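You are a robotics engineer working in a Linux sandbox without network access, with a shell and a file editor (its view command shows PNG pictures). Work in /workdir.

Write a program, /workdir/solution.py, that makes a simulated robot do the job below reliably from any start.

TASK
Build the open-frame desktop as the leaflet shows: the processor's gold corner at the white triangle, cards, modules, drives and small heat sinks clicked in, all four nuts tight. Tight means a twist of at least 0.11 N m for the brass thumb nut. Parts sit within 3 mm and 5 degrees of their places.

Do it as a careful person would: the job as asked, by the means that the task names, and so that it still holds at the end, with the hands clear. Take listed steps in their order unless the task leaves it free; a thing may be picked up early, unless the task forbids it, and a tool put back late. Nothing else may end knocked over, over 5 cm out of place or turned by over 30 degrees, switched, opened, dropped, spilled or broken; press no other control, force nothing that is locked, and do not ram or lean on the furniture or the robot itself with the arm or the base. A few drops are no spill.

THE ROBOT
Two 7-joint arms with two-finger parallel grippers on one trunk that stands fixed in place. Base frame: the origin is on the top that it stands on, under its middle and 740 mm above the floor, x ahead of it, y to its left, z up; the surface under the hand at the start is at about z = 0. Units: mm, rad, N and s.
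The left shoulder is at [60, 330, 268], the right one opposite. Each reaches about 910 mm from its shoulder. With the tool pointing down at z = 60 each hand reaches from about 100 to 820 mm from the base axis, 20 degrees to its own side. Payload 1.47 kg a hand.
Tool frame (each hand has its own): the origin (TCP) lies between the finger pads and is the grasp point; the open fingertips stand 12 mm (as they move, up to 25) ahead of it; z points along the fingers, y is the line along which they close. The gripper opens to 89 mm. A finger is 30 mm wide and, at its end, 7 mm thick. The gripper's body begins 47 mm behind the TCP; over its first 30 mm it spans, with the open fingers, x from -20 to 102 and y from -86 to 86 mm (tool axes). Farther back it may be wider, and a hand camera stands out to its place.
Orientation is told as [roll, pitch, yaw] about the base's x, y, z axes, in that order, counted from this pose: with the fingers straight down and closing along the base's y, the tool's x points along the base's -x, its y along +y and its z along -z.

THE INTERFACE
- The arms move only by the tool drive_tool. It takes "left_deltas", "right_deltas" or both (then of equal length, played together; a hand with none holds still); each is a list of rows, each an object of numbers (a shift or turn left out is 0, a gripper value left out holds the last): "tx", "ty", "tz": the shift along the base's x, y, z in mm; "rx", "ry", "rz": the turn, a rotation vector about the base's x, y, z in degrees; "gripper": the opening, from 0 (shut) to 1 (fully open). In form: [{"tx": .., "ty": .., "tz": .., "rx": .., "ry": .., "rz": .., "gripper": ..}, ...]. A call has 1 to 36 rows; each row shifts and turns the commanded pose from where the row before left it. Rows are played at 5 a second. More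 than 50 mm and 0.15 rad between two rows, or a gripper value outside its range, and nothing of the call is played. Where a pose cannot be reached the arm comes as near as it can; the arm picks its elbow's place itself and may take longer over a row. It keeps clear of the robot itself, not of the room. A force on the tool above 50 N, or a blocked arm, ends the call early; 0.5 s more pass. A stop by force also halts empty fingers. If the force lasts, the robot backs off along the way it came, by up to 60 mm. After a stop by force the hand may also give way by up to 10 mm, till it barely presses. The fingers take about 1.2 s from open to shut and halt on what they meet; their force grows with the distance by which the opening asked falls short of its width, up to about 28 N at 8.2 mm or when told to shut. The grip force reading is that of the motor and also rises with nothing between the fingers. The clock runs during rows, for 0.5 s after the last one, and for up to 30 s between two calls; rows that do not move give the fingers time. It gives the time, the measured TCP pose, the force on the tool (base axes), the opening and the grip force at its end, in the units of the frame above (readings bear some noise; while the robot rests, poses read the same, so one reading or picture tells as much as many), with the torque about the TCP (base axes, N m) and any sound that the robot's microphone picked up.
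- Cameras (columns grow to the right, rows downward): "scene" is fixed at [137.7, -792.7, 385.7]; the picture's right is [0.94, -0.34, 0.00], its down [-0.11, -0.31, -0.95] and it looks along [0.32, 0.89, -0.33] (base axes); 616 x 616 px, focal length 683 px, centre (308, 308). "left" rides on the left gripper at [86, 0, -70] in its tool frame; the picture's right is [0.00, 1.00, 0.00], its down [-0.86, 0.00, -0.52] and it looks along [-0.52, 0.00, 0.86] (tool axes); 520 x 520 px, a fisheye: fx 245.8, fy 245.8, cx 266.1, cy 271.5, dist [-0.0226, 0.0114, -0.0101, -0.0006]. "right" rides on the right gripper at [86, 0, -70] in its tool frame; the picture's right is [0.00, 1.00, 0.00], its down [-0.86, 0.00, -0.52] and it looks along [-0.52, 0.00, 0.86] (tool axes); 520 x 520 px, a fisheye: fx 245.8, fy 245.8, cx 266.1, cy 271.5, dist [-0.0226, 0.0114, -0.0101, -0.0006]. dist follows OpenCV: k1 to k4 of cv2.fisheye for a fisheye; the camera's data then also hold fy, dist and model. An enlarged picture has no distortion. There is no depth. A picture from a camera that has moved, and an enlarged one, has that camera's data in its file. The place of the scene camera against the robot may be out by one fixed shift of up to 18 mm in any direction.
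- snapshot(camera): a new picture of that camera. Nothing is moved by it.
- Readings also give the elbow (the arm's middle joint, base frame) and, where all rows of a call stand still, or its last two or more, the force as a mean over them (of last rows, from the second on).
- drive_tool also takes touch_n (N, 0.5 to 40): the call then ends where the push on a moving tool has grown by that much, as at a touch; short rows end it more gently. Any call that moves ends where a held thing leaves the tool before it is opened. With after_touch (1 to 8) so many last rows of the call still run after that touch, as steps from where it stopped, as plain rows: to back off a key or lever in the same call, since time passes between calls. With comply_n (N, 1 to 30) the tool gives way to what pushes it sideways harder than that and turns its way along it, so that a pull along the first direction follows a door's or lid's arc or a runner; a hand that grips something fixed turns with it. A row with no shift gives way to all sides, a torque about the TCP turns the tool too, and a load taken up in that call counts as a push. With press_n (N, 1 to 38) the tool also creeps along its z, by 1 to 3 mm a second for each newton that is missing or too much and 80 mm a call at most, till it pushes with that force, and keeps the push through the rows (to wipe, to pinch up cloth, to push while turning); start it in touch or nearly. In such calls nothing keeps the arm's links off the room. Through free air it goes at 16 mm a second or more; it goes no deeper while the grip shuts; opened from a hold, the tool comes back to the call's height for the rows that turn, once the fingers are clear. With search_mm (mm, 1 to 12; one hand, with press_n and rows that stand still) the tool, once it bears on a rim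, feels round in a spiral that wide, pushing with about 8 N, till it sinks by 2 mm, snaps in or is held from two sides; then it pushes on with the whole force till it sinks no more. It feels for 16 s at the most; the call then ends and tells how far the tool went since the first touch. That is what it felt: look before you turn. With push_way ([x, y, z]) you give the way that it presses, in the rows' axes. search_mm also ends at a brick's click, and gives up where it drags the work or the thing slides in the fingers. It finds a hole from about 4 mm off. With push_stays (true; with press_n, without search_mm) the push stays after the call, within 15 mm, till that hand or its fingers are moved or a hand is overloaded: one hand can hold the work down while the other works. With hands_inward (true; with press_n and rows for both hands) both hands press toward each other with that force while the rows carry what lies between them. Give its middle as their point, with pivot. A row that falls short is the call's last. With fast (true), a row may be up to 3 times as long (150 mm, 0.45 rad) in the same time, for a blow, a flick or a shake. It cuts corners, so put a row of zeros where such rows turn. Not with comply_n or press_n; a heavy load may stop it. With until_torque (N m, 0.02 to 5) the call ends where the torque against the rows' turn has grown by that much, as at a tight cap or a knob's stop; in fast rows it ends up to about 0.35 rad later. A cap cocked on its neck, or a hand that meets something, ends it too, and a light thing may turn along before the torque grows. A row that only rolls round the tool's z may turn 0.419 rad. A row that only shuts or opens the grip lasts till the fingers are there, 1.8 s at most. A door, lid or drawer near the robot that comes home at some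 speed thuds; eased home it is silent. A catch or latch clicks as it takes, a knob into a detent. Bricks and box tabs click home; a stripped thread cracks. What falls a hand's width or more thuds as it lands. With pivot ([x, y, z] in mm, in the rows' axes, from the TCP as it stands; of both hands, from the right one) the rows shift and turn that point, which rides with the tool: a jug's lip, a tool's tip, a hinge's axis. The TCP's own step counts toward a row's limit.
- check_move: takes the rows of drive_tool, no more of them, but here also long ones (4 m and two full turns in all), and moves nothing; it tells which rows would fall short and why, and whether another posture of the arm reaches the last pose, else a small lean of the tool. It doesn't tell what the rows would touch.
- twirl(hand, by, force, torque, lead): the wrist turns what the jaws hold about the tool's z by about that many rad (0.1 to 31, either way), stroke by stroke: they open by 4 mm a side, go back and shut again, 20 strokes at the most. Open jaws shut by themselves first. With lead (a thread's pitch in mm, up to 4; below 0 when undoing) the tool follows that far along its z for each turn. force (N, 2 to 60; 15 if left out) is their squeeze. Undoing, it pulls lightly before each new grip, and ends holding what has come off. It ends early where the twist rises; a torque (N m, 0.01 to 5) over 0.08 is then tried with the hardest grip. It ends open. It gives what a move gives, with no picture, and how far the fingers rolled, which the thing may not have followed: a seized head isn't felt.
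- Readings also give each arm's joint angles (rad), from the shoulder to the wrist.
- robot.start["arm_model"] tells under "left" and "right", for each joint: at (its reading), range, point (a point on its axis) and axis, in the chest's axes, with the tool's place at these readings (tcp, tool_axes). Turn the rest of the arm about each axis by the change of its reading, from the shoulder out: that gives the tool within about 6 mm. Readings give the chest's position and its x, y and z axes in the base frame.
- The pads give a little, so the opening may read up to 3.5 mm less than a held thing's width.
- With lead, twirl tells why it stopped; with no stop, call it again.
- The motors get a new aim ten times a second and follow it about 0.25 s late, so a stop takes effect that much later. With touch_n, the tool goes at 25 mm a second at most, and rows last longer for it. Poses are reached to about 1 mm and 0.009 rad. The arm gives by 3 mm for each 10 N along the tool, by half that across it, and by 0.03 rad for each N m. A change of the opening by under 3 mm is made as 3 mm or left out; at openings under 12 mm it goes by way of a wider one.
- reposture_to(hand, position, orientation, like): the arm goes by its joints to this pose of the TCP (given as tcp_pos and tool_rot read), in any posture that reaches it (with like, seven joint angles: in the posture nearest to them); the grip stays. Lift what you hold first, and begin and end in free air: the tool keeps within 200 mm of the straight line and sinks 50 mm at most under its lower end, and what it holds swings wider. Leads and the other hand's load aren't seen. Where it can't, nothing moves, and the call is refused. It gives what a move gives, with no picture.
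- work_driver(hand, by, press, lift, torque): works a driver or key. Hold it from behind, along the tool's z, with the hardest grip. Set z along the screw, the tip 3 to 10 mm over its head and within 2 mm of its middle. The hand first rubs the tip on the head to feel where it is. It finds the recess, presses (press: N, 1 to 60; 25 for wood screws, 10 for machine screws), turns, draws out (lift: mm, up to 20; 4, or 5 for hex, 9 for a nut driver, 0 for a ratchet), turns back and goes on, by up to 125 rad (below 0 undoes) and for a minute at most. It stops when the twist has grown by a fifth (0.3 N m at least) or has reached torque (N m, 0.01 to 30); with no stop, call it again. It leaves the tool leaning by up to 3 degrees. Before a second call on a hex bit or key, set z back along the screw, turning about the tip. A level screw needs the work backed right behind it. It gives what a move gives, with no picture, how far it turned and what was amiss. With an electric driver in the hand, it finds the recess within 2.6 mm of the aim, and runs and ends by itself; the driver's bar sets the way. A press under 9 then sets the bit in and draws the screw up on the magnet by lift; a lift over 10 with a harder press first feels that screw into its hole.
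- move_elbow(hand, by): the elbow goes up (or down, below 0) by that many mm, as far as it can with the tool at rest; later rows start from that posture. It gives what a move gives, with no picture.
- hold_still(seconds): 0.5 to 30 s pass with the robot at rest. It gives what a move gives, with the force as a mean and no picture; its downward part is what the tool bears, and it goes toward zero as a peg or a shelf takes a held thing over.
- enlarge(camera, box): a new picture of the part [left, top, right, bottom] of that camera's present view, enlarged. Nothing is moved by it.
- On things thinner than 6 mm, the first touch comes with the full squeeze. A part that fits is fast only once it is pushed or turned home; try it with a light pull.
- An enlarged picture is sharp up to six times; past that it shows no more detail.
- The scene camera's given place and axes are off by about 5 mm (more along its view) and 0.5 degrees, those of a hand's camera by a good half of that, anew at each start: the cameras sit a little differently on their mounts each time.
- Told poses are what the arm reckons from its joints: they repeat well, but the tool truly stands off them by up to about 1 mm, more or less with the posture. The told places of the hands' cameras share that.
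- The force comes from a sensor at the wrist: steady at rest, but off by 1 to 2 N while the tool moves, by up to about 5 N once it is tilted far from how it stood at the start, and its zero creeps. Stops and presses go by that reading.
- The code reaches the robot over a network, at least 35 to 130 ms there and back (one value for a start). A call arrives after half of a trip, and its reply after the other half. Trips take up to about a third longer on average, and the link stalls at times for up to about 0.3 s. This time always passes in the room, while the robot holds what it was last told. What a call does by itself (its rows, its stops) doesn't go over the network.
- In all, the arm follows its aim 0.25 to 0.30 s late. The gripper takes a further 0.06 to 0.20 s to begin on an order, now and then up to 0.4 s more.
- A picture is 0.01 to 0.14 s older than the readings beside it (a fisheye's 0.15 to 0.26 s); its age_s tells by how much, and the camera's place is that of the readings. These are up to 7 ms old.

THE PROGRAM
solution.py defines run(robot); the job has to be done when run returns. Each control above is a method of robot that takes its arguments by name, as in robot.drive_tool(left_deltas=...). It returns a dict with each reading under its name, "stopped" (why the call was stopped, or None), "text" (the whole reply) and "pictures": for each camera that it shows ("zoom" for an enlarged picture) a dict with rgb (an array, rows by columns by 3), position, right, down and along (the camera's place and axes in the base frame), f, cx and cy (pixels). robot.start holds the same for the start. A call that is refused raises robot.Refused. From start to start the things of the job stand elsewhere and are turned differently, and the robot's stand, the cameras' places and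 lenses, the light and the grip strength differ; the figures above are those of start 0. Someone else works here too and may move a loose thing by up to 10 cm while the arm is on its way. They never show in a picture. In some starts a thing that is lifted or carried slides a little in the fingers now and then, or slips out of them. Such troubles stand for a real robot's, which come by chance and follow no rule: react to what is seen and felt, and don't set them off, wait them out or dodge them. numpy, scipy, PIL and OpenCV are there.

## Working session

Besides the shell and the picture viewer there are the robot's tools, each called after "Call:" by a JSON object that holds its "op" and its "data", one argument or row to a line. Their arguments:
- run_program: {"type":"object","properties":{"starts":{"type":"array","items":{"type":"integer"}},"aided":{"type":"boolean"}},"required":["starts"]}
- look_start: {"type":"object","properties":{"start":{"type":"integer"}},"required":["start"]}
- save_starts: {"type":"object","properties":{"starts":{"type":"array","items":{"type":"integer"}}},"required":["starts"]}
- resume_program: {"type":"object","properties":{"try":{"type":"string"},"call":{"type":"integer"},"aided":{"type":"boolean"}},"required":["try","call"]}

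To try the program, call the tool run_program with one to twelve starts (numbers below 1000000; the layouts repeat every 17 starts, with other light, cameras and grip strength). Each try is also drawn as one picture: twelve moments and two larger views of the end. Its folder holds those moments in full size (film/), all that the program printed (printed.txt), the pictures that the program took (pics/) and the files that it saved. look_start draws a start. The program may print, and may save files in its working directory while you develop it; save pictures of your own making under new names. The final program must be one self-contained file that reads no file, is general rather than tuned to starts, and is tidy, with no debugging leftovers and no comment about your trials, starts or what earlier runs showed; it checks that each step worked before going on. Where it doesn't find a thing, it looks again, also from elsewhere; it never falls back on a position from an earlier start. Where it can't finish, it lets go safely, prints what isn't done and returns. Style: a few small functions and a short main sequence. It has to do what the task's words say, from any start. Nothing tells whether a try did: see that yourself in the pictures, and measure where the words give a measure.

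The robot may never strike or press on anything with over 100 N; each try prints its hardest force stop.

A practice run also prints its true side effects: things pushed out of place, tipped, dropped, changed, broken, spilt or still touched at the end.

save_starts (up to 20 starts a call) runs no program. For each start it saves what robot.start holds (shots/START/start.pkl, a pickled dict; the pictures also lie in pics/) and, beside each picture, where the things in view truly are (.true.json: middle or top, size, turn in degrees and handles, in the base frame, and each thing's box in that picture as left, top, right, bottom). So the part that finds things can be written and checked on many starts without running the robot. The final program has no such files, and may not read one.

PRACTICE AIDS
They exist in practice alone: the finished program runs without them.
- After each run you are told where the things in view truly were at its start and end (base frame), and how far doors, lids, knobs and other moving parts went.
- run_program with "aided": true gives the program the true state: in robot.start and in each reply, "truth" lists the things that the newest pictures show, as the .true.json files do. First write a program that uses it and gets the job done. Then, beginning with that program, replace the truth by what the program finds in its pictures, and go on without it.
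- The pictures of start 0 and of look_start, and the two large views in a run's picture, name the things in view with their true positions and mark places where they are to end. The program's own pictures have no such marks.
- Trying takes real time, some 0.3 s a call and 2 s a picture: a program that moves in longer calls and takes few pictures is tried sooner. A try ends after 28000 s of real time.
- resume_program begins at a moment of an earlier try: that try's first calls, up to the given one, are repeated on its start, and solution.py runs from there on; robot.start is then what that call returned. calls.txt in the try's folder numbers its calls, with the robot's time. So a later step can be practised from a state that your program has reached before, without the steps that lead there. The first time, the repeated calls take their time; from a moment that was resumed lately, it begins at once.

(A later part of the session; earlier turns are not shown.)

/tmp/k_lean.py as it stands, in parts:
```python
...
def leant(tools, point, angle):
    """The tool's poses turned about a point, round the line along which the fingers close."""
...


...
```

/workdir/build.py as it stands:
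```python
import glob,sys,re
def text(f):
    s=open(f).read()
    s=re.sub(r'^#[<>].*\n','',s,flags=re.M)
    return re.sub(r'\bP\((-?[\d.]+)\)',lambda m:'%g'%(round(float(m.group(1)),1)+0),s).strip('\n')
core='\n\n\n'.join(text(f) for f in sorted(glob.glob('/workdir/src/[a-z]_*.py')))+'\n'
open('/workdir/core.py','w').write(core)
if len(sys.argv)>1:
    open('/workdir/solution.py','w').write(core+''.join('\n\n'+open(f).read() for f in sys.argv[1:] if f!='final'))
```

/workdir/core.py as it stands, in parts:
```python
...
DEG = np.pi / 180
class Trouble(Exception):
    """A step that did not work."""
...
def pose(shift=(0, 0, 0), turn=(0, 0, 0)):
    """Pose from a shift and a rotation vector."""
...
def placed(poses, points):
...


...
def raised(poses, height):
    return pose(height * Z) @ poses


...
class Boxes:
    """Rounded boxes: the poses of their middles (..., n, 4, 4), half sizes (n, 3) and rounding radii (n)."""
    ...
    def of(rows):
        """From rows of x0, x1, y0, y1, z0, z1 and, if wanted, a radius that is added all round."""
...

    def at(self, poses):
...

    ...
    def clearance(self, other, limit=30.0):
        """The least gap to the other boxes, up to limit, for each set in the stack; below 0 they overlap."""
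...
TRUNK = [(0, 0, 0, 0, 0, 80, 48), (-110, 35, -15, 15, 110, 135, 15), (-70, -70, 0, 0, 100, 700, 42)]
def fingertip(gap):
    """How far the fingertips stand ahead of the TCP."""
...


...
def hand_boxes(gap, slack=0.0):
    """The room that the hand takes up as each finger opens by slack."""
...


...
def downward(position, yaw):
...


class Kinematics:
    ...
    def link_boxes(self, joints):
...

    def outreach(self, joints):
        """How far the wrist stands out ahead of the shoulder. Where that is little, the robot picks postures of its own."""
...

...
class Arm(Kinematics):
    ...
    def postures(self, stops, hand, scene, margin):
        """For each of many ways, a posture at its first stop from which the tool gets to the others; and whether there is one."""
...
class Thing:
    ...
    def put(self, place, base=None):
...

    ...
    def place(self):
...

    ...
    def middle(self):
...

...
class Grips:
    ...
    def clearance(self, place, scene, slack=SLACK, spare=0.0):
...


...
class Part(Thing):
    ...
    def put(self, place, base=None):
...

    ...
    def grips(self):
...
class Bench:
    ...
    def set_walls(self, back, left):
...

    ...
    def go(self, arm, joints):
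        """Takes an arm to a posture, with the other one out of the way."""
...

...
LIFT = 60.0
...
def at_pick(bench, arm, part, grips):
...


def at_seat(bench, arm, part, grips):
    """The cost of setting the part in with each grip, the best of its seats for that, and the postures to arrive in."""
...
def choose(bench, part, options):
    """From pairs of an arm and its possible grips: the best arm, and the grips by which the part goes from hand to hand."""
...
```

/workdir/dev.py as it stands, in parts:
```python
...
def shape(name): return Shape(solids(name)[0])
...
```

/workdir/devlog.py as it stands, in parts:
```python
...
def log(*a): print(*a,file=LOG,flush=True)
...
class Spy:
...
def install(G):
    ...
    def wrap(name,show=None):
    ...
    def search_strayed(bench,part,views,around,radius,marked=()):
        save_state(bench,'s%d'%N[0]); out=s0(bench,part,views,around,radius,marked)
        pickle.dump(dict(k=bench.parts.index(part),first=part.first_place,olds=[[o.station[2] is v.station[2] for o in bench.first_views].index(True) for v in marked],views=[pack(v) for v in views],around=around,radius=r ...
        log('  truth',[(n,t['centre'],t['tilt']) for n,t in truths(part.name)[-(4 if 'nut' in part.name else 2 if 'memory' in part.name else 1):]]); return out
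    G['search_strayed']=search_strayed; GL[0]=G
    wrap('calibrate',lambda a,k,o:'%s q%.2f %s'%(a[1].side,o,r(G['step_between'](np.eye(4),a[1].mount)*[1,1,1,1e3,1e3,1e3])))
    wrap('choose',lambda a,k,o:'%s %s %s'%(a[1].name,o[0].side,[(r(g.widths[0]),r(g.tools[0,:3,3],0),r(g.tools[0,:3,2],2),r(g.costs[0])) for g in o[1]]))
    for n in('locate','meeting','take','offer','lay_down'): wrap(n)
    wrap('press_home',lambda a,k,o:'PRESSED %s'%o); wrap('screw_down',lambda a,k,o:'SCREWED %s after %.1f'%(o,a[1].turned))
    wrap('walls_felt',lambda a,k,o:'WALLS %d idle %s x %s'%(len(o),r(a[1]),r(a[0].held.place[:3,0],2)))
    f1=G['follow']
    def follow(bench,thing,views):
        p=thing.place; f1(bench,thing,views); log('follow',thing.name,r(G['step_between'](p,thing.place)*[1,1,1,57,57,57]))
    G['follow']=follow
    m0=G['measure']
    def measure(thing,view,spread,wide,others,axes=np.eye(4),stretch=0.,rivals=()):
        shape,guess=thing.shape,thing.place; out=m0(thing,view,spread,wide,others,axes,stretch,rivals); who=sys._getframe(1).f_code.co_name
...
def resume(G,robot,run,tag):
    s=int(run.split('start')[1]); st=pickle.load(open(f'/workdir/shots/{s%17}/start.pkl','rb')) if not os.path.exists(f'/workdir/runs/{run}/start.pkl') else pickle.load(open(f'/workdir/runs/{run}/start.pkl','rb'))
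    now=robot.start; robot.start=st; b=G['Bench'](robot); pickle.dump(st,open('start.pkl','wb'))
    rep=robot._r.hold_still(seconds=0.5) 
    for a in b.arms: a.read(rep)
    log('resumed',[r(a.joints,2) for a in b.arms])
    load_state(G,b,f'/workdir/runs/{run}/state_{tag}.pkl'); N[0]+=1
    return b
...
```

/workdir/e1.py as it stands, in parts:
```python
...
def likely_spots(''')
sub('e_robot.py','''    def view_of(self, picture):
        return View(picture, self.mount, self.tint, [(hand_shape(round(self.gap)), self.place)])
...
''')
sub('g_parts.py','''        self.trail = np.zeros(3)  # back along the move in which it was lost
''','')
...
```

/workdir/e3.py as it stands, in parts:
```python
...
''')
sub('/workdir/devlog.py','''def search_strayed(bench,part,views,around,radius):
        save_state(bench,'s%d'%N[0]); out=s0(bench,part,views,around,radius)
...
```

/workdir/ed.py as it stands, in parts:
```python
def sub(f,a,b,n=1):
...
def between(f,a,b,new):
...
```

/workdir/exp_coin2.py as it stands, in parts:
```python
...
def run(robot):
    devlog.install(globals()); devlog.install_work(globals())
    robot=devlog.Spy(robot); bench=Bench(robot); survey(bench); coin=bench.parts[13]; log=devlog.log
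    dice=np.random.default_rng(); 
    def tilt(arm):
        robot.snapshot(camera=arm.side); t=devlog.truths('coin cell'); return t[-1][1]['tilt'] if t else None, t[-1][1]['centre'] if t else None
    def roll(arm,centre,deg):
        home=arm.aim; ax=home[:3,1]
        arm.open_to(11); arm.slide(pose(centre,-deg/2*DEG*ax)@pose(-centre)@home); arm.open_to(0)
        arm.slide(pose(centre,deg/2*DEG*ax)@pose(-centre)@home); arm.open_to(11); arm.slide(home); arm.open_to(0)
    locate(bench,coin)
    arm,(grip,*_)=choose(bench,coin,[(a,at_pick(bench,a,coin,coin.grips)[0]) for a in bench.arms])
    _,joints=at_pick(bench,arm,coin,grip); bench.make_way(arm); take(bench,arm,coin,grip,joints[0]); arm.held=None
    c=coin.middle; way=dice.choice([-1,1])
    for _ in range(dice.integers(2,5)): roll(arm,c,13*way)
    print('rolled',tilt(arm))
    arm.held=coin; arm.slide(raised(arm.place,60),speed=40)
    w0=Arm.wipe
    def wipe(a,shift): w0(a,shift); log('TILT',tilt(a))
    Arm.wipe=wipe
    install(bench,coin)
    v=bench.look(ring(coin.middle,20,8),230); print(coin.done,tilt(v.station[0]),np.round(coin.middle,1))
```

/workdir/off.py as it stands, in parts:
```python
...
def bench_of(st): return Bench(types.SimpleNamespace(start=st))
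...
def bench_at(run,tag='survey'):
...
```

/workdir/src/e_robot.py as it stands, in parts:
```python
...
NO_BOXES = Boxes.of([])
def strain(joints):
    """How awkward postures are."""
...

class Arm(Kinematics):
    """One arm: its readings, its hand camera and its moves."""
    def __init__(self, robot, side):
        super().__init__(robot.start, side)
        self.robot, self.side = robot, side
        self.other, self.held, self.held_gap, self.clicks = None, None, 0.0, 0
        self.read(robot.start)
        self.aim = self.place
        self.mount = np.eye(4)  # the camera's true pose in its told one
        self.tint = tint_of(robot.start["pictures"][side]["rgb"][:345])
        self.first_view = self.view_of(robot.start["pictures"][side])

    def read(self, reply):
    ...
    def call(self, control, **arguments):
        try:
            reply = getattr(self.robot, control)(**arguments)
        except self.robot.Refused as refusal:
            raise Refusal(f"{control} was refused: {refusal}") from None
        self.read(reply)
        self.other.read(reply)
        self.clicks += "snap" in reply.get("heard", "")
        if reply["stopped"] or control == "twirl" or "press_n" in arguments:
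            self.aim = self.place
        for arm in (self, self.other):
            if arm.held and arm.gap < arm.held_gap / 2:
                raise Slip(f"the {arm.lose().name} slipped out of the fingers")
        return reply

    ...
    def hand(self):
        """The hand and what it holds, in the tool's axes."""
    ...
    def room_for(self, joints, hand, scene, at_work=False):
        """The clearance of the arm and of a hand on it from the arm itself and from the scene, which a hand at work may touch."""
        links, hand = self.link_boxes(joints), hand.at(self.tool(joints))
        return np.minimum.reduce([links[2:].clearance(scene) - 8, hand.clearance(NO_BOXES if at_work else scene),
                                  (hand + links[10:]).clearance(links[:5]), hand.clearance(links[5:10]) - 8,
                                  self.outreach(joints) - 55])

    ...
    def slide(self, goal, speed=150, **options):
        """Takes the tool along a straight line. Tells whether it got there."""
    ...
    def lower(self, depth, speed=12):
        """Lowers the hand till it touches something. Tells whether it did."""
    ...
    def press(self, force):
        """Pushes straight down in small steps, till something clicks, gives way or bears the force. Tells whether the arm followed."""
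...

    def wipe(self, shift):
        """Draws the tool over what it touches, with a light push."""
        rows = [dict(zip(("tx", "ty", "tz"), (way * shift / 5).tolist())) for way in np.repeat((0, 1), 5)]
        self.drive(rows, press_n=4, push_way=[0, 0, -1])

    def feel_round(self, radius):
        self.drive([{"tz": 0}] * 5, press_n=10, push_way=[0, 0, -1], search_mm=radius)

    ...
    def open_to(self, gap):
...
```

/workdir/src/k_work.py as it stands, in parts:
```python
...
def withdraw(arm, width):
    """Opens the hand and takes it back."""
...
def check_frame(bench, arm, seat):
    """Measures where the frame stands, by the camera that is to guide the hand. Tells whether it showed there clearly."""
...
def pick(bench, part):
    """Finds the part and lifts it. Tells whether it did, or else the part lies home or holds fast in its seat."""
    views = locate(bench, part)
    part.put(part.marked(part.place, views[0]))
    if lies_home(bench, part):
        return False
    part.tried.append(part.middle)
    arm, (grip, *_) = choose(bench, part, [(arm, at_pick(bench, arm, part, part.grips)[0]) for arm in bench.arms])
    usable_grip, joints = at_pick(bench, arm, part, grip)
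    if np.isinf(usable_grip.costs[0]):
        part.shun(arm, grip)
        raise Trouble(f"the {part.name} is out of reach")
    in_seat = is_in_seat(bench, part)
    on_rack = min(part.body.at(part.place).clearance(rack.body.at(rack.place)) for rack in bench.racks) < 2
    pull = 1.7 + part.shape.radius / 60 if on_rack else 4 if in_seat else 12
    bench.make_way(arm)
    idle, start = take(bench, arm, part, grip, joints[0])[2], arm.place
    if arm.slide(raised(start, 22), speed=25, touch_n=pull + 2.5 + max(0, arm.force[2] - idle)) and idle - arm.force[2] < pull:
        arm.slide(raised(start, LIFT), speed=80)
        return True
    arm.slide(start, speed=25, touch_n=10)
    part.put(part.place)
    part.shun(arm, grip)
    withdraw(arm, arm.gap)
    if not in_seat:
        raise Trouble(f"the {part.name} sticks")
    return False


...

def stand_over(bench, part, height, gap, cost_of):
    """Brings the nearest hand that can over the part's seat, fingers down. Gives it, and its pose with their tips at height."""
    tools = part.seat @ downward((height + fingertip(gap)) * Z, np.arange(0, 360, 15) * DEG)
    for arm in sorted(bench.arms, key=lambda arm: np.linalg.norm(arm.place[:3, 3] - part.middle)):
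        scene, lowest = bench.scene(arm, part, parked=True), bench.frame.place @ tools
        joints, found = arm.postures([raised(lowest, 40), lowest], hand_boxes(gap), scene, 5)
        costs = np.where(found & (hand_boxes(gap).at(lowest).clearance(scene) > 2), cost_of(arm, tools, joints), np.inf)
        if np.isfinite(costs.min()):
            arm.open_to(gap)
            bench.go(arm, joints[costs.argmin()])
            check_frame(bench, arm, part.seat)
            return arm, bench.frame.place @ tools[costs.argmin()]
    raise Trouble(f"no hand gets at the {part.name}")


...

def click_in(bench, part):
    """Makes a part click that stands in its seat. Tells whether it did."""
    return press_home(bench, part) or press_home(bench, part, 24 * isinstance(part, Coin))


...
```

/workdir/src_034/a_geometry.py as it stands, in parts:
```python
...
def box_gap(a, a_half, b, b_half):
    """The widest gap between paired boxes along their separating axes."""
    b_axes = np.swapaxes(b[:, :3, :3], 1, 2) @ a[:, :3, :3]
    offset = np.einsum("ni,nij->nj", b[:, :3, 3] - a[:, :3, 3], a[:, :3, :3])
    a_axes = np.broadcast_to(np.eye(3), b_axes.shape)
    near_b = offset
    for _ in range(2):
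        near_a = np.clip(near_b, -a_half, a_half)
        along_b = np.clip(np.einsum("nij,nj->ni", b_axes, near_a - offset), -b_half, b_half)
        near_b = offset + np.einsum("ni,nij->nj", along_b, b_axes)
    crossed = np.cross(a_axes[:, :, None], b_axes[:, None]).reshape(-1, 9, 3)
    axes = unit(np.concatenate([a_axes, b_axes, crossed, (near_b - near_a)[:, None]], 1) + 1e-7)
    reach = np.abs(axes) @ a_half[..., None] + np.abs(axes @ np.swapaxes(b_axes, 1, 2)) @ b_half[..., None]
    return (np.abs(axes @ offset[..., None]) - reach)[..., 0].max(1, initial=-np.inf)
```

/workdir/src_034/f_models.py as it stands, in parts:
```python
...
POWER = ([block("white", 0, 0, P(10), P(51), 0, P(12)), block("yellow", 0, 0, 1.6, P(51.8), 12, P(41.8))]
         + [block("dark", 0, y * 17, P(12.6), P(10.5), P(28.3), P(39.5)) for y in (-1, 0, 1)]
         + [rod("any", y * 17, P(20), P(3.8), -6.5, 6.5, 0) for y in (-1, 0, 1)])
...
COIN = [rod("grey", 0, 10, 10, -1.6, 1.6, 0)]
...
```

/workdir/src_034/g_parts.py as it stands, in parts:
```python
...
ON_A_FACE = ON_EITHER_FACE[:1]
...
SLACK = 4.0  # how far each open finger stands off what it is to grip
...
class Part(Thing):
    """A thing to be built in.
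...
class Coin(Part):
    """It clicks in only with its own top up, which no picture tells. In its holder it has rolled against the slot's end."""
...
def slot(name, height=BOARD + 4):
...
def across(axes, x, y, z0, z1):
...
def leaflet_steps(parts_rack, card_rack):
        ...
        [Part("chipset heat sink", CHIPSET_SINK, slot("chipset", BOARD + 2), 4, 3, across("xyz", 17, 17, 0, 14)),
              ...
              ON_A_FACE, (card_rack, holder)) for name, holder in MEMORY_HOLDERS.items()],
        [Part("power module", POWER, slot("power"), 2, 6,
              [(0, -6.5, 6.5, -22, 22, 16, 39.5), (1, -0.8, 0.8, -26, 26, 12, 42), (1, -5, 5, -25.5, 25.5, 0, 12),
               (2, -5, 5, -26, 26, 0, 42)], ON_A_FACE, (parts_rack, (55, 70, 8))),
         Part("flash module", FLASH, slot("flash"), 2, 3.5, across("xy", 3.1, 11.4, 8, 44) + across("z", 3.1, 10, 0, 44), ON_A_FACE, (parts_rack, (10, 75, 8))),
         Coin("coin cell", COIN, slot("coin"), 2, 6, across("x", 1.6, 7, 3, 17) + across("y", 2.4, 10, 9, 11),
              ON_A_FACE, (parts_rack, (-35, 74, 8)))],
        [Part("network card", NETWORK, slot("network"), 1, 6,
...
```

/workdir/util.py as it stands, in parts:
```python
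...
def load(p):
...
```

```bash
cd /workdir && cp src/k_work.py /tmp/k_wipe.py && cp /tmp/k_lean.py src/k_work.py && python3 build.py && cat > t51.py <<'E'
from off import *
import sys,glob
runs=['033_start%d'%s for s in range(104,116)]+['032_start%d'%s for s in range(99,104)]
for run in runs:
    bench_at.cache_clear()
    B=bench_at(run,13 if run.startswith('033') else 'survey')
    B.unknown=Boxes.of([]) if run.startswith('032') else B.unknown
    for p in B.parts[:11]: p.put(B.frame.place@p.seat,B.frame)
    part=B.parts[13]; part.put(B.frame.place@part.seat,B.frame); gap=11
    tools = part.seat @ downward((14 + fingertip(gap)) * Z, np.array([90,270]) * DEG)
    out=[]
    for arm in B.arms:
        scene, low = B.scene(arm, part, parked=True), B.frame.place @ tools
        o=arm.side[0]
        for c in (-18,-12,-6,0,6,12,18):
            lowest=pose(part.middle,c*DEG*part.place[:3,0])@pose(-part.middle)@low
            stops=[raised(lowest,40),lowest]+[leant(lowest,part.middle,w*15*DEG) for w in (1,-1)]
            j,f=arm.postures(stops,hand_boxes(gap),scene,5)
            cl=np.minimum(*[hand_boxes(gap).at(leant(lowest,part.middle,w*10*DEG)).clearance(scene) for w in (1,-1)])
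            if f.any(): o+=' %d:%s'%(c,np.round(cl[f],0).tolist())
        out.append(o)
    print(run,np.round(part.middle[:2]),B.left,*out,sep='  ')
E
python3 t51.py
```

```text
033_start104  [286. 282.]  594.0  l -18:[2.0] -12:[3.0]  r -18:[2.0, 2.0] -12:[3.0, 3.0] -6:[4.0, 4.0] 0:[6.0, 6.0]
033_start105  [290. 225.]  546.0  l -18:[2.0] -12:[3.0, 3.0]  r -18:[2.0, 2.0] -12:[3.0, 3.0] -6:[4.0, 4.0] 0:[6.0, 6.0]
033_start106  [300. 261.]  595.0  l -18:[2.0] -12:[3.0]  r -18:[2.0, 2.0] -12:[3.0, 3.0] -6:[4.0, 4.0] 0:[6.0, 6.0] 6:[4.0, 4.0]
033_start107  [201. 367.]  695.0  l  r
033_start108  [276. 278.]  596.0  l -18:[2.0]  r -18:[2.0, 2.0] -12:[3.0, 3.0] -6:[4.0, 4.0] 0:[6.0, 6.0]
033_start109  [230. 258.]  596.0  l  r -18:[2.0, 2.0] -12:[3.0, 3.0]
033_start110  [295. 364.]  694.0  l -18:[2.0, 2.0] -12:[3.0]  r
033_start111  [222. 252.]  595.0  l  r -18:[2.0, 2.0] -12:[3.0, 3.0]
033_start112  [152.  12.]  545.0  l -18:[2.0, 2.0] -12:[3.0, 3.0] -6:[4.0, 4.0] 0:[6.0, 6.0] 6:[4.0, 4.0] 12:[3.0] 18:[2.0, 2.0]  r -18:[2.0] -12:[3.0] -6:[4.0] 0:[6.0, 6.0] 6:[4.0, 4.0] 12:[3.0, 3.0] 18:[2.0, 2.0]
033_start113  [207. 331.]  643.0  l  r
033_start114  [168.   5.]  594.0  l -18:[2.0, 2.0] -12:[3.0, 3.0] -6:[4.0] 0:[6.0, 6.0] 6:[4.0] 12:[3.0] 18:[2.0]  r -18:[2.0] -12:[3.0, 3.0] -6:[4.0, 4.0] 0:[6.0, 6.0] 6:[4.0, 4.0] 12:[3.0, 3.0] 18:[2.0, 2.0]
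033_start115  [386.  -8.]  595.0  l -18:[2.0, 2.0] -12:[3.0, 3.0] -6:[4.0, 4.0] 0:[6.0, 6.0] 6:[4.0, 4.0] 12:[3.0, 3.0] 18:[2.0, 2.0]  r -18:[2.0, 2.0] -12:[3.0, 3.0] -6:[4.0, 4.0] 0:[6.0, 6.0] 6:[4.0, 4.0] 12:[3.0, 3.0] 18:[2.0, 2.0]
032_start99  [251. 239.]  544.0  l -18:[2.0]  r -18:[2.0, 2.0] -12:[3.0, 3.0] -6:[4.0, 4.0]
032_start100  [277. 273.]  595.0  l -18:[2.0]  r -18:[2.0, 2.0] -12:[3.0, 3.0] -6:[4.0, 4.0] 0:[6.0, 6.0]
032_start101  [299. 285.]  596.0  l -18:[2.0] -12:[3.0]  r -12:[3.0, 3.0] -6:[4.0, 4.0] 0:[6.0, 6.0] 6:[4.0, 4.0]
032_start102  [291. 257.]  596.0  l -18:[2.0] -12:[3.0]  r -18:[2.0, 2.0] -12:[3.0, 3.0] -6:[4.0, 4.0] 0:[6.0, 6.0]
032_start103  [291. 389.]  694.0  l -18:[2.0, 2.0] -12:[3.0]  r
```

```bash
cd /workdir && python3 - <<'E'
from ed import sub, between
between('k_work.py','def stand_over(','def click_in(','''def stand_over(bench, part, height, gap, cost_of, sway=0.0):
    """Brings a hand over the part's seat, where it is free to sway so far. Gives it, and its pose with the fingertips at height."""
    upright, sways = part.seat @ downward((height + fingertip(gap)) * Z, np.arange(0, 360, 15) * DEG), np.unique([-sway, 0, sway])
    tools = np.concatenate([leant(upright, placed(part.seat, part.shape.middle), 0.8 * lean) for lean in sways])
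    lowest, options = bench.frame.place @ tools, []
    for arm in bench.arms:
        scene, stops = bench.scene(arm, part, parked=True), [leant(lowest, part.middle, lean) for lean in sways]
        joints, found = arm.postures([raised(lowest, 40), *stops], hand_boxes(gap), scene, 5)
        costs = np.where(found & (hand_boxes(gap).at(lowest).clearance(scene) > 2), cost_of(arm, tools, joints), np.inf)
        options.append((costs.min() + np.linalg.norm(arm.place[:3, 3] - part.middle) / 100, arm, joints, costs.argmin()))
    cost, arm, joints, best = min(options, key=lambda option: option[0])
    if np.isinf(cost):
        raise Trouble(f"no hand gets at the {part.name}")
    arm.open_to(gap)
    bench.go(arm, joints[best])
    check_frame(bench, arm, part.seat)
    return arm, bench.frame.place @ tools[best]


def press_home(bench, part):
    """Presses on the part with shut fingertips that lie across it. Tells whether it clicked."""
    def cost_of(arm, tools, joints):
        crossing = np.abs(tools[:, 0, 0])
        return np.where(crossing > 0.6, np.abs(joints - arm.joints).max(1) - 3 * crossing, np.inf)

    arm, lowest = stand_over(bench, part, part.shape.high[2] - 3, 0, cost_of)
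    clicks = arm.clicks
    if not arm.slide(raised(lowest, 12), speed=40, touch_n=4) or arm.lower(26):
        arm.press(42)
    arm.slide(raised(lowest, 40), speed=60)
    return arm.clicks > clicks


def roll_home(bench, coin):
    """Rolls a coin cell that stands loose in its socket on by steps, and presses after each. Tells whether it clicked."""
    def cost_of(arm, tools, joints):
        return np.where(np.abs(tools[:, 0, 1]) > 0.99, strain(joints) + 500 * (1 + tools[:, 2, 2]), np.inf)

    arm, middle = stand_over(bench, coin, 13, 3 + 2 * SLACK, cost_of, sway=16 * DEG)
    before, after, clicks = leant(middle, coin.middle, -10 * DEG), leant(middle, coin.middle, 10 * DEG), arm.clicks
    arm.slide(raised(before, 15), speed=20)
    for _ in range(26):
        if not arm.slide(before, speed=8, touch_n=6) or arm.link_boxes(arm.joints)[2:].clearance(bench.room) < 8:
            break
        arm.open_to(0)
        if not (2 < arm.gap < 5 and arm.slide(raised(after, 1), speed=8, touch_n=12) and arm.lower(5) and arm.press(30)):
            break
        arm.open_to(3 + 2 * SLACK)
        if arm.clicks > clicks:
            break
    withdraw(arm, 3)
    return arm.clicks > clicks


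''')
between('e_robot.py','    def wipe(','    def feel_round(','')
sub('k_work.py','''    if arm.slide(raised(start, 22), speed=25, touch_n=pull + 2.5 + max(0, arm.force[2] - idle)) and idle - arm.force[2] < pull:
''','''    free = arm.slide(raised(start, 22), speed=25, touch_n=pull + 2.5 + max(0, arm.force[2] - idle))
    if idle - arm.force[2] < pull and (free or arm.place[2, 3] - start[2, 3] > part.depth + 4):
''')
sub('g_parts.py','''        [Part("power module", POWER''','''        [Coin("coin cell", COIN, slot("coin"), 2, 6, across("x", 1.6, 7, 3, 17) + across("y", 2.4, 10, 9, 11),
              ON_A_FACE, (parts_rack, (-35, 74, 8))),
         Part("power module", POWER''')
sub('g_parts.py','''(parts_rack, (10, 75, 8))),
         Coin("coin cell", COIN, slot("coin"), 2, 6, across("x", 1.6, 7, 3, 17) + across("y", 2.4, 10, 9, 11),
              ON_A_FACE, (parts_rack, (-35, 74, 8)))],''','''(parts_rack, (10, 75, 8)))],''')
E
sed -n 1,104p src/f_models.py | cut -c1-200; sed -n 200,240p src/i_find.py
```

```text
# ---------------------------------------------------------------- the things of the job
# The frame's x points to the drive bays and its y to the ports. A part's origin is the middle of what goes into its seat.

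#<FRAME
BOARD = 20
SOCKET = np.array([-3, 25])
STUDS = [(-25, -25), (25, 25), (-25, 25), (25, -25)]
# Colour, middle, size and height above the board.
SLOTS = {"memory 1": ("black", -66, 25, 7, 138.5, 7), "memory 2": ("black", 60, 25, 7, 138.5, 7),
         "graphics": ("blue", -118, 35, 7.1, 89.6, 10), "network": ("white", -162, 35, 7.1, 39.6, 10),
         "power": ("white", 56, -88, 15.6, 56.6, 10), "flash": ("black", -78, -88, 6.8, 25.5, 6.5),
         "coin": ("black", -142, -88, 8.7, 25.5, 10), "chipset": ("grey", -4, -88, 27.8, 27.8, 2.5),
         "regulator": ("grey", -3, 80, 49.8, 9.8, 2.3)}
BAYS = {"orange": (131, -30), "teal": (131, 15), "purple": (131, 60)}
FRAME = ([box("white", -175, 175, -130, 130, 0, 10), block("green", -48, 0, 244, 244, BOARD - 1.6, BOARD),
          block("black", *SOCKET, 43, 43, BOARD, BOARD + 3.8), block("gold", *SOCKET, 32.1, 32.1, BOARD, BOARD + 4),
          box("black", 92, 170, -46, 76, 10, 12), box("steel", -168, -104, 103, 111, BOARD, BOARD + 11.5)]
         + [block(colour, x, y, x_size, y_size, BOARD, BOARD + top) for colour, x, y, x_size, y_size, top in SLOTS.values()]
         + [block("black", x, y, 76.5, 16, 12, 38.4) for x, y in BAYS.values()]
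         + [box("steel", x0, x1, 104, 124, BOARD, BOARD + top) for x0, x1, top in
            ((-78, -61, 28), (-56, -40, 16), (-34, -4, 12), (2, 20, 30), (27, 42, 16))]
         + [block("black", x, y, size, size, BOARD, BOARD + 0.5) for x, y, size in
            ((-134, 60, 8), (-134, 30, 10), (-110, -85, 14), (-42, -65, 8), (-42, -105, 10))])
FRAME_BODY = bounds(FRAME) + Boxes.of([(x, x, y, y, BOARD, 78, 2.5) for x, y in SOCKET + STUDS]
                                      + [(-110, -90, -60, 95, BOARD, BOARD + 8), (-40, 40, -60, -30, BOARD, BOARD + 8)])
#>
#<LEAFLET
LEAFLET = [prism("white", [(0, 0), (262, 150), (0, 150)], -212, 212, 1)]
LEAFLET_SLOPE = pose(turn=np.arctan2(150, 262) * Y)
LEAFLET_BODY = Boxes.of([(0, 80, -215, 215, -40, 302, 6)]).at(LEAFLET_SLOPE)
#>
#<PARTS_RACK
DRIVE_HOLDERS = {"orange": (132, 40, 8), "teal": (132, 85, 8), "purple": (132, -5, 8)}
MEMORY_HOLDERS = {"memory 2": (44, 0, 8), "memory 1": (0, 0, 8)}
PARTS_RACK = ([box("grey", -58, 179, -29, 109, 0, 8), block("grey", 0, 0, 22, 22, 8, 18), block("grey", 55, 70, 15.6, 56.6, 8, 18),
               block("grey", 10, 75, 13, 23, 8, 28), block("grey", -35, 74, 8.7, 25.5, 8, 18)]
              + [block("grey", x, y, 76.5, 16, 8, 30) for x, y, _ in DRIVE_HOLDERS.values()])
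#>
#<CARD_RACK
CARD_RACK = ([box("grey", -119, 68, -83.5, 83.5, 0, 8), block("grey", -54.4, -10, 7, 89.6, 8, 17.5),
              block("grey", -101.4, -11.4, 7, 39.6, 8, 17.5), block("grey", -101, 53, 12, 11, 8, 18),
              block("grey", -101.4, -38, 8, 8, 8, 45)] + [block("grey", x, -63, 3, 8, 8, 45) for x in (-57, -37)]
             + [block("grey", x, 0, 7, 138.5, 8, 14) for x in (0, 44)]
             + [block("grey", x, y, 13, 8, 8, 35) for x in (0, 44) for y in (-62, 62)])
#>
#<PROCESSOR
PROCESSOR = [block("green", 0, 0, 37.2, 37.2, 0, 1.2), block("grey", 0, 0, 30.75, 30.75, 1.2, 4.7),
             prism("gold", [(-14.2, -14.2), (0, -14.2), (-14.2, 0)], 4.7, 4.8)]
#>
#<CHIPSET_SINK
CHIPSET_SINK = ([block("black", 0, 0, 34, 34, 0, 2), block("brass", 0, 0, 34, 34, 2, 13.9)]
                + [block("gold", x, y, 3, 3, 13.9, 14) for x, y in itertools.product(np.linspace(-15.5, 15.5, 7), repeat=2)])
#>
#<REGULATOR_SINK
REGULATOR_SINK = ([block("black", 0, 0, 56, 16, 0, P(5.3))]
                  + [block("black", x, y, 3, 3, 5, 22) for x in np.linspace(-26.5, 26.5, 11) for y in (-6.5, 0, 6.5)])
#>
#<COOLER
PINS = [*itertools.product(np.linspace(-28.5, 28.5, 13), np.linspace(-17.5, 17.5, 8)),
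        *itertools.product(np.linspace(-17.5, 17.5, 8), (-28.5, -23, 23, 28.5))]
COOLER = ([block("grey", 0, 0, 60, 60, 0, 5), block("steel", 0, 0, 60, 38, 5, 25.9), block("steel", 0, 0, 38, 60, 5, 25.9)]
          + [block("white", x, y, 2.9, 2.9, 25.9, 26) for x, y in PINS] + [rod("black", x, y, 2.3, 5, 5.1) for x, y in STUDS])
#>
#<FAN
FAN = ([block("dark", 0, 0, 60, 60, 0, 15), rod("steel", 0, 0, 28.5, 15, 15.05), rod("white", 0, 0, 12.3, 15, 15.1)]
       + [rod("black", x, y, 2.3, 15, 15.1) for x, y in STUDS])
FAN_ON_STUDS = moved(FAN[:3] + [rod("grey", x, y, 1.9, 15, 24) for x, y in STUDS], pose((*SOCKET, BOARD + 36)))
#>
#<NUT
NUT = [rod("ochre", 0, 0, P(4.5), 0, 3), rod("ochre", 0, 0, P(8.6), P(3), 11), rod("any", 0, 0, P(2.1), 11, 11.1)]
#>
#<MEMORY
MEMORY = [block("green", 0, 0, 1.4, 133, 0, 8), block("gold", 0, 0, 1.5, 131, 1.2, 5.4), block("red", 0, 0, 6.5, 132, 8, 36),
          block("steel", 0, 0, 6.6, 90, 18.8, 25.2)]
#>
#<POWER
POWER = ([block("white", 0, 0, P(10), P(51), 0, P(12)), block("yellow", 0, 0, 1.6, P(51.8), 12, P(41.8))]
         + [block("dark", 0, y * 17, P(12.6), P(10.5), P(28.3), P(39.5)) for y in (-1, 0, 1)]
         + [rod("any", y * 17, P(20), P(3.8), -6.5, 6.5, 0) for y in (-1, 0, 1)])
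#>
#<FLASH
FLASH = [block("green", 0, 0, 1.4, 20, 0, 8), block("gold", 0, 0, 1.5, 18, 1.2, 5.4), block("blue", 0, 0, P(6.2), P(22.8), 8, P(44))]
#>
#<COIN
COIN = [rod("grey", 0, 10, 10, -1.6, 1.6, 0)]
#>
#<NETWORK
BRACKET = [box("steel", -2.7, 15.2, 82, 83, 10, 72), box("steel", -2.7, 15.2, 83, 92.5, 71.5, 72)]
NETWORK = BRACKET + [block("gold", 0, 0, 1.7, 32, 1.2, 5.4), block("green", 0, 0, 1.6, 33.8, 0, 10),
                     box("green", -0.8, 0.8, -30, 82, 10, 62), box("black", 0.8, 9.8, 0, 24, 24, 48),
                     box("grey", 0.8, 14, 60.5, 82, 18, 34), box("grey", 0.8, 14, 60.5, 82, 40, 56)]
GRAPHICS = BRACKET + [block("gold", 0, 0, 1.7, 82, 1.2, 5.4), block("black", 0, 0, 1.6, 83.8, 0, 10),
                      box("black", -0.8, 0.8, -66, 82, 10, 62), box("dark", 0.8, 14.6, -62, 70, 12.3, 59.7),
                      box("grey", 0.8, 8, -62, 70, 59.7, 60), rod("steel", 2, 36, 22.3, 14.6, 14.7, 0),
                      rod("dark", 2, 36, 9.8, 14.6, 14.8, 0)]
#>
#<DRIVE
DRIVE_CAP = [(89.5, 34.3), (104.5, 34.3), (106, 32.9), (106, -32.9), (104.5, -34.3), (89.5, -34.3)]


def drive(colour):
    return [block("dark", 0, 0, 70, 9.6, 0, 91), block("white", 0, 0, 59, 9.8, 31, 67), block(colour, 0, 0, 59, 9.8, 67, 82),
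            prism(colour, DRIVE_CAP, -5.8, 5.8, 1)]
#>
        frame.put(place)
    else:
        arm.mount[:] = np.eye(4)
    return quality


def find_parts(bench, views):
    """Finds the parts, big ones first. Doubtful ones are looked for again among the rest."""
    doubtful = {part: (None, -1) for part in sorted(bench.parts, key=lambda part: -part.shape.radius)}
    for needed in (0.33, 0.33, 0.32, 0.3, 0.25, -1):
        for part in list(doubtful):
            found = (search_strayed if needed < 0 else search_part)(bench, part, views, *WHOLE_TABLE)
            doubtful[part] = best_of([doubtful[part], found])
            if doubtful[part][1] > needed:
                part.first_place = doubtful.pop(part)[0]
                part.put(part.first_place)


def survey(bench):
    """Calibrates the cameras, and finds the walls and every thing."""
    views = [arm.first_view for arm in bench.arms]
    bench.frame.put(search(bench, bench.frame, views, np.array([330, 130]), 200)[0])
    for arm in bench.arms:
        if calibrate(bench, arm) < 0.2:
            locate(bench, bench.frame)
            calibrate(bench, arm)
    share = find_leaflet(bench, views)
    bench.unknown = bench.unknown[[0, 2]]
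    bench.first_views = sweep(bench)
    if share < 0.55:
        find_leaflet(bench, views + bench.first_views)
    views = list(bench.first_views)
    bench.set_walls(table_edge(views, 0, bench.leaflet.place[0, 3] + 120), table_edge(views, 1, bench.left - 40) + 6)
    for rack in bench.racks:
        rack.put(search(bench, rack, views, *WHOLE_TABLE)[0])
        views += locate(bench, rack)
    back, right = bench.back, bench.racks[0].outline()[:, 1].min()  # beyond the racks stand things that are no part of the job
    bench.unknown = Boxes.of([(back - 260, back, -900, right - 8, 0, 60), (back - 145, back, -900, right - 130, 0, 260)])
    find_parts(bench, views)
```

```bash
cd /workdir && python3 - <<'E'
from ed import sub, between
between('k_work.py','    before, after, clicks = leant(','def click_in(','''    before, after = leant(middle, coin.middle, -10 * DEG), leant(middle, coin.middle, 10 * DEG)
    clicks, bumps = arm.clicks, arm.bumps
    arm.slide(raised(before, 15), speed=20)
    for _ in range(26):
        arm.slide(before, speed=8, touch_n=6)
        arm.open_to(0)
        arm.slide(raised(after, 1), speed=8, touch_n=8)
        if not (2 < arm.gap < 5 and arm.bumps == bumps and arm.lower(5) and arm.press(30)) or arm.clicks > clicks:
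            break
        arm.open_to(3 + 2 * SLACK)
    withdraw(arm, 3)
    return arm.clicks > clicks


''')
between('k_work.py','    free = arm.slide(raised(start, 22), speed=25','        arm.slide(raised(start, LIFT)','''    for _ in range(2):
        free = arm.slide(raised(start, 22), speed=25, touch_n=pull + 2.5 + max(0, arm.force[2] - idle))
        if free or idle - arm.force[2] > pull / 2 or arm.place[2, 3] < start[2, 3] + 6:
            break
    if free and idle - arm.force[2] < pull:
''')
sub('e_robot.py','''        self.other, self.held, self.held_gap, self.clicks = None, None, 0.0, 0
''','''        self.other, self.held, self.held_gap = None, None, 0.0
        self.clicks = self.bumps = 0  # how many parts it has clicked in, and how often it has met the room
''')
sub('e_robot.py','''        self.clicks += "snap" in reply.get("heard", "")
''','''        self.clicks += "snap" in reply.get("heard", "")
        self.bumps += "outside" in (reply["stopped"] or "")
''')
sub('e_robot.py','''        return np.minimum.reduce([links[2:].clearance(scene) - 8, hand.clearance(NO_BOXES if at_work else scene),
                                  (hand + links[10:]).clearance(links[:5]), hand.clearance(links[5:10]) - 8,
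                                  self.outreach(joints) - 55])''','''        return np.minimum.reduce([links[2:].clearance(scene) - 8 * (1 + min(self.bumps, 2)), self.outreach(joints) - 55,
                                  (hand + links[10:]).clearance(links[:5]), hand.clearance(links[5:10]) - 8,
                                  hand.clearance(NO_BOXES if at_work else scene)])''')
E
sed -n '/^class Boxes/,/^def /p' src/a_geometry.py | head -90
sed -i 's/bench.parts\[13\]/bench.parts[11]/' exp_coin2.py
python3 - <<'E'
s=open('/workdir/exp_coin2.py').read()
s=s.replace("""    w0=Arm.wipe
    def wipe(a,shift): w0(a,shift); log('TILT',tilt(a))
    Arm.wipe=wipe
""","""    p0=Arm.press
    def press(a,f): o=p0(a,f); log('TILT',tilt(a)); log('JOINTS',a.side,np.round(a.joints,2),a.link_boxes(a.joints)[2:].clearance(bench.room).round()); return o
    Arm.press=press
""")
s=s.replace("arm.held=coin; arm.slide(raised(arm.place,60),speed=40)","arm.held=coin\n    with contextlib.suppress(Slip): arm.slide(raised(arm.place,60),speed=40)")
open('/workdir/exp_coin2.py','w').write(s)
s=open('/workdir/devlog.py').read()
s=s.replace("wrap('press_home',","wrap('roll_home',lambda a,k,o:'ROLLED %s'%o); wrap('press_home',")
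open('/workdir/devlog.py','w').write(s)
E
python3 build.py exp_coin2.py
cat > t52.py <<'E'
"""does the wider blind cost any grips?"""
from off import *
import sys
def bench13(run,k):
    bench_at.cache_clear(); b=bench_of(pickle.load(open(f'/workdir/runs/{run}/start.pkl','rb'))); s=pickle.load(open(f'/workdir/runs/{run}/state_{k}.pkl','rb'))
    P=b.parts; old=P[:11]+[P[12],P[13],P[11]]+P[14:]
    things=[b.frame,b.leaflet,*b.racks,*old]; bases=things+list(b.arms); b.set_walls(*s['walls']); b.unknown=Boxes(*s['unknown'])
    for t,(n,l,kk,done) in zip(things,s['things']): assert t.name==n; t.local=l; t.base=None if kk is None else bases[kk]
    return b,old
for run in sys.argv[1:]:
    B,old=bench13(run,'survey'); out=[]
    for part in B.parts:
        res=[]
        for m in (25,35):
            left=B.left; B.room=Boxes.of(TRUNK + [(-400, 1000, -900, 900, -200, 0), (B.back, 1000, -900, 900, 0, 1200),(-400, 1000, left, 1000, 0, 1200), (-400, 1000, left - m, left, 260, 1200)])
            try:
                arm,ch=choose(B,part,[(a,at_pick(B,a,part,part.grips)[0]) for a in B.arms]); last=arm if len(ch)%2 else arm.other
                res.append((arm.side[0],len(ch),round(float(at_seat(B,last,part,ch[-1])[0][0]),1)))
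            except Trouble: res.append(('-',0,99))
        if res[0][1]!=res[1][1] or abs(res[0][2]-res[1][2])>.6 or res[1][1]==0: out.append((part.name,*res))
        if 'coin' in part.name: out.append(('coin',res[1]))
        part.put(B.frame.place@part.seat,B.frame)
    print(run,B.left,out,flush=True)
E
(python3 t52.py 033_start10{4,5,6,7,8,9} 032_start99 032_start100 032_start101 > o1.txt 2>&1 &  python3 t52.py 033_start11{0,1,2,3,4,5} 032_start102 032_start103 > o2.txt 2>&1; wait); cat o1.txt o2.txt
```

```text
class Boxes:
    """Rounded boxes: the poses of their middles (..., n, 4, 4), half sizes (n, 3) and rounding radii (n)."""
    poses: np.ndarray
    half: np.ndarray
    radius: np.ndarray

    @staticmethod
    def of(rows):
        """From rows of x0, x1, y0, y1, z0, z1 and, if wanted, a radius that is added all round."""
        rows = np.array([tuple(row) + (0,) * (7 - len(row)) for row in rows], float).reshape(-1, 7)
        low, high = rows[:, 0:6:2], rows[:, 1:6:2]
        return Boxes(pose((low + high) / 2), np.abs(high - low) / 2, rows[:, 6])

    def at(self, poses):
        return Boxes(poses[..., None, :, :] @ self.poses, self.half, self.radius)

    def __add__(self, other):
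        stack = np.broadcast_shapes(self.poses.shape[:-3], other.poses.shape[:-3])
        poses = [np.broadcast_to(b.poses, stack + b.poses.shape[-3:]) for b in (self, other)]
        return Boxes(np.concatenate(poses, -3), np.vstack([self.half, other.half]), np.r_[self.radius, other.radius])

    def __getitem__(self, which):
        return Boxes(self.poses[..., which, :, :], self.half[which], self.radius[which])

    def extent(self):
        return np.einsum("...nij,nj->...ni", np.abs(self.poses[..., :3, :3]), self.half) + self.radius[:, None]

    def clearance(self, other, limit=30.0):
        """The least gap to the other boxes, up to limit, for each set in the stack; below 0 they overlap."""
        stack = np.broadcast_shapes(self.poses.shape[:-3], other.poses.shape[:-3])
        count = int(np.prod(stack))
        a, b, a_extent, b_extent = (np.broadcast_to(v, stack + v.shape[-n:]).reshape((count,) + v.shape[-n:]) for v, n in
                                    ((self.poses, 3), (other.poses, 3), (self.extent() + limit, 2), (other.extent(), 2)))
        (a_low, a_high), (b_low, b_high) = ((p[..., :3, 3] - e, p[..., :3, 3] + e) for p, e in ((a, a_extent), (b, b_extent)))
        gaps = np.full(count, float(limit))
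        for first in range(0, count if len(self.half) else 0, 200):
            some = slice(first, first + 200)
            s, j = np.nonzero(((b_low[some] < a_high[some].max(1)[:, None]) & (b_high[some] > a_low[some].min(1)[:, None])).all(2))
            s += first
            pairs, i = np.nonzero(((b_low[s, j, None] < a_high[s]) & (b_high[s, j, None] > a_low[s])).all(2))
            s, j = s[pairs], j[pairs]
            np.minimum.at(gaps, s, box_gap(a[s, i], self.half[i], b[s, j], other.half[j]) - self.radius[i] - other.radius[j])
        return gaps.reshape(stack)


def box_gap(a, a_half, b, b_half):
Still running in the background as job /tmp/bash_jobs.1000/802ba003da54 (pid 7053).
```

```bash
cd /workdir; cat o1.txt o2.txt; ls /tmp/bash_jobs.1000/802ba003da54; ps aux | grep t52 | head -4
```

```text
033_start104 594.0 [('coin', ('l', 1, 2.7)), ('network card', ('l', 1, 3.1), ('l', 1, 4.3))]
033_start105 546.0 [('coin', ('r', 1, 2.8))]
033_start106 595.0 [('coin', ('l', 1, 2.7))]
033_start107 695.0 [('coin', ('r', 1, 3.1))]
033_start108 596.0 [('coin', ('l', 1, 2.7))]
033_start109 596.0 [('coin', ('r', 1, 2.9))]
032_start99 544.0 [('coin', ('r', 1, 2.9)), ('network card', ('l', 2, 7.7), ('l', 2, 8.6))]
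032_start100 595.0 [('coin', ('l', 1, 2.7)), ('network card', ('l', 1, 3.0), ('l', 1, 3.8))]
032_start101 596.0 [('coin', ('l', 1, 2.7)), ('network card', ('l', 2, 10.9), ('l', 1, 11.0))]
033_start110 694.0 [('coin', ('l', 1, 7.4))]
033_start111 595.0 [('coin', ('r', 1, 2.8)), ('network card', ('-', 0, 99), ('-', 0, 99))]
033_start112 545.0 [('coin', ('r', 1, 2.8)), ('network card', ('l', 1, 3.7), ('l', 1, 4.4)), ('graphics card', ('l', 1, 2.1), ('l', 1, 3.1))]
033_start113 643.0 [('coin', ('r', 1, 3.1))]
033_start114 594.0 [('coin', ('l', 1, 2.7))]
033_start115 595.0 [('coin', ('r', 1, 2.8))]
032_start102 596.0 [('coin', ('l', 1, 2.8))]
032_start103 694.0 [('coin', ('l', 1, 2.8))]
pid
rc
stderr
stdout
waiter
agent     7190  0.0  0.0   4320  2684 ?        S    18:15   0:00 grep t52
```

```bash
cd /workdir && grep -h "^choose coin" runs/033_start110/dev.txt runs/032_start9*/dev.txt runs/036_start110/dev.txt| cut -c1-150 | head; cat > t53.py <<'E'
from off import *
import sys
exec(open('t52.py').read().split('for run in sys.argv')[0].split('import sys')[1])
B,old=bench13('033_start110','survey')
for p in B.parts[:11]: p.put(B.frame.place@p.seat,B.frame)
part=B.parts[11]
for stage in range(3):
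    for a in B.arms:
        g=at_pick(B,a,part,part.grips)[0]; c=at_seat(B,a,part,g)[0]; k=c.argmin()
        print(stage,a.side,np.isfinite(g.costs).sum(),g.costs.min().round(1),c.min().round(1),g.tools[k,:3,3].round(),g.tools[k,:3,2].round(2),g.widths[k],part.grips.costs[k].round(1))
    if stage<2: p=B.parts[12+stage]; p.put(B.frame.place@p.seat,B.frame)
print(part.middle, part.base)
E
python3 t53.py
```

```text
choose coin cell left [(3.2, [0.0, -1.0, 43.0], [0.0, 0.5, -0.87], 5.3)] (0.2s)
choose coin cell left [(4.2, [0.0, -1.0, 43.0], [0.0, 0.5, -0.87], 0.0)] (0.1s)
choose coin cell right [(3.2, [0.0, 0.0, 38.0], [0.0, 0.0, -1.0], 2.2)] (0.3s)
choose coin cell right [(4.2, [0.0, 0.0, 39.0], [0.0, 0.0, -1.0], 0.0)] (0.1s)
choose coin cell right [(3.2, [0.0, 0.0, 35.0], [0.0, 0.0, -1.0], 1.7)] (4.1s)
choose coin cell left [(3.2, [0.0, -27.0, -6.0], [0.0, 0.97, 0.26], 3.8)] (2.6s)
choose coin cell right [(20.0, [18.0, 0.0, 31.0], [-0.26, 0.0, -0.97], 5.3)] (0.3s)
choose coin cell left [(20.0, [-26.0, -2.0, 7.0], [1.0, 0.0, 0.0], 5.6), (20.0, [22.0, 16.0, 1.0], [-0.26, -0.84, 0.48], 13.0)] (0.5s)
choose coin cell right [(3.2, [0.0, 0.0, 38.0], [0.0, 0.0, -1.0], 2.2)] (1.5s)
choose coin cell right [(4.2, [0.0, 0.0, 39.0], [0.0, 0.0, -1.0], 0.0)] (0.1s)
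0 left 25 5.3 7.4 [ 0. -1. 43.] [ 0.    0.5  -0.87] 3.2 2.9
0 right 25 5.0 inf [  0. -25. -10.] [0. 1. 0.] 3.2 2.6
1 left 25 5.3 7.4 [ 0. -1. 43.] [ 0.    0.5  -0.87] 3.2 2.9
1 right 25 5.0 inf [  0. -25. -10.] [0. 1. 0.] 3.2 2.6
2 left 25 5.3 7.4 [ 0. -1. 43.] [ 0.    0.5  -0.87] 3.2 2.9
2 right 25 5.0 inf [  0. -25. -10.] [0. 1. 0.] 3.2 2.6
[584.00015926 -36.39121747  17.94519459] <core.Rack object at 0x7f2c2d4e8050>
```

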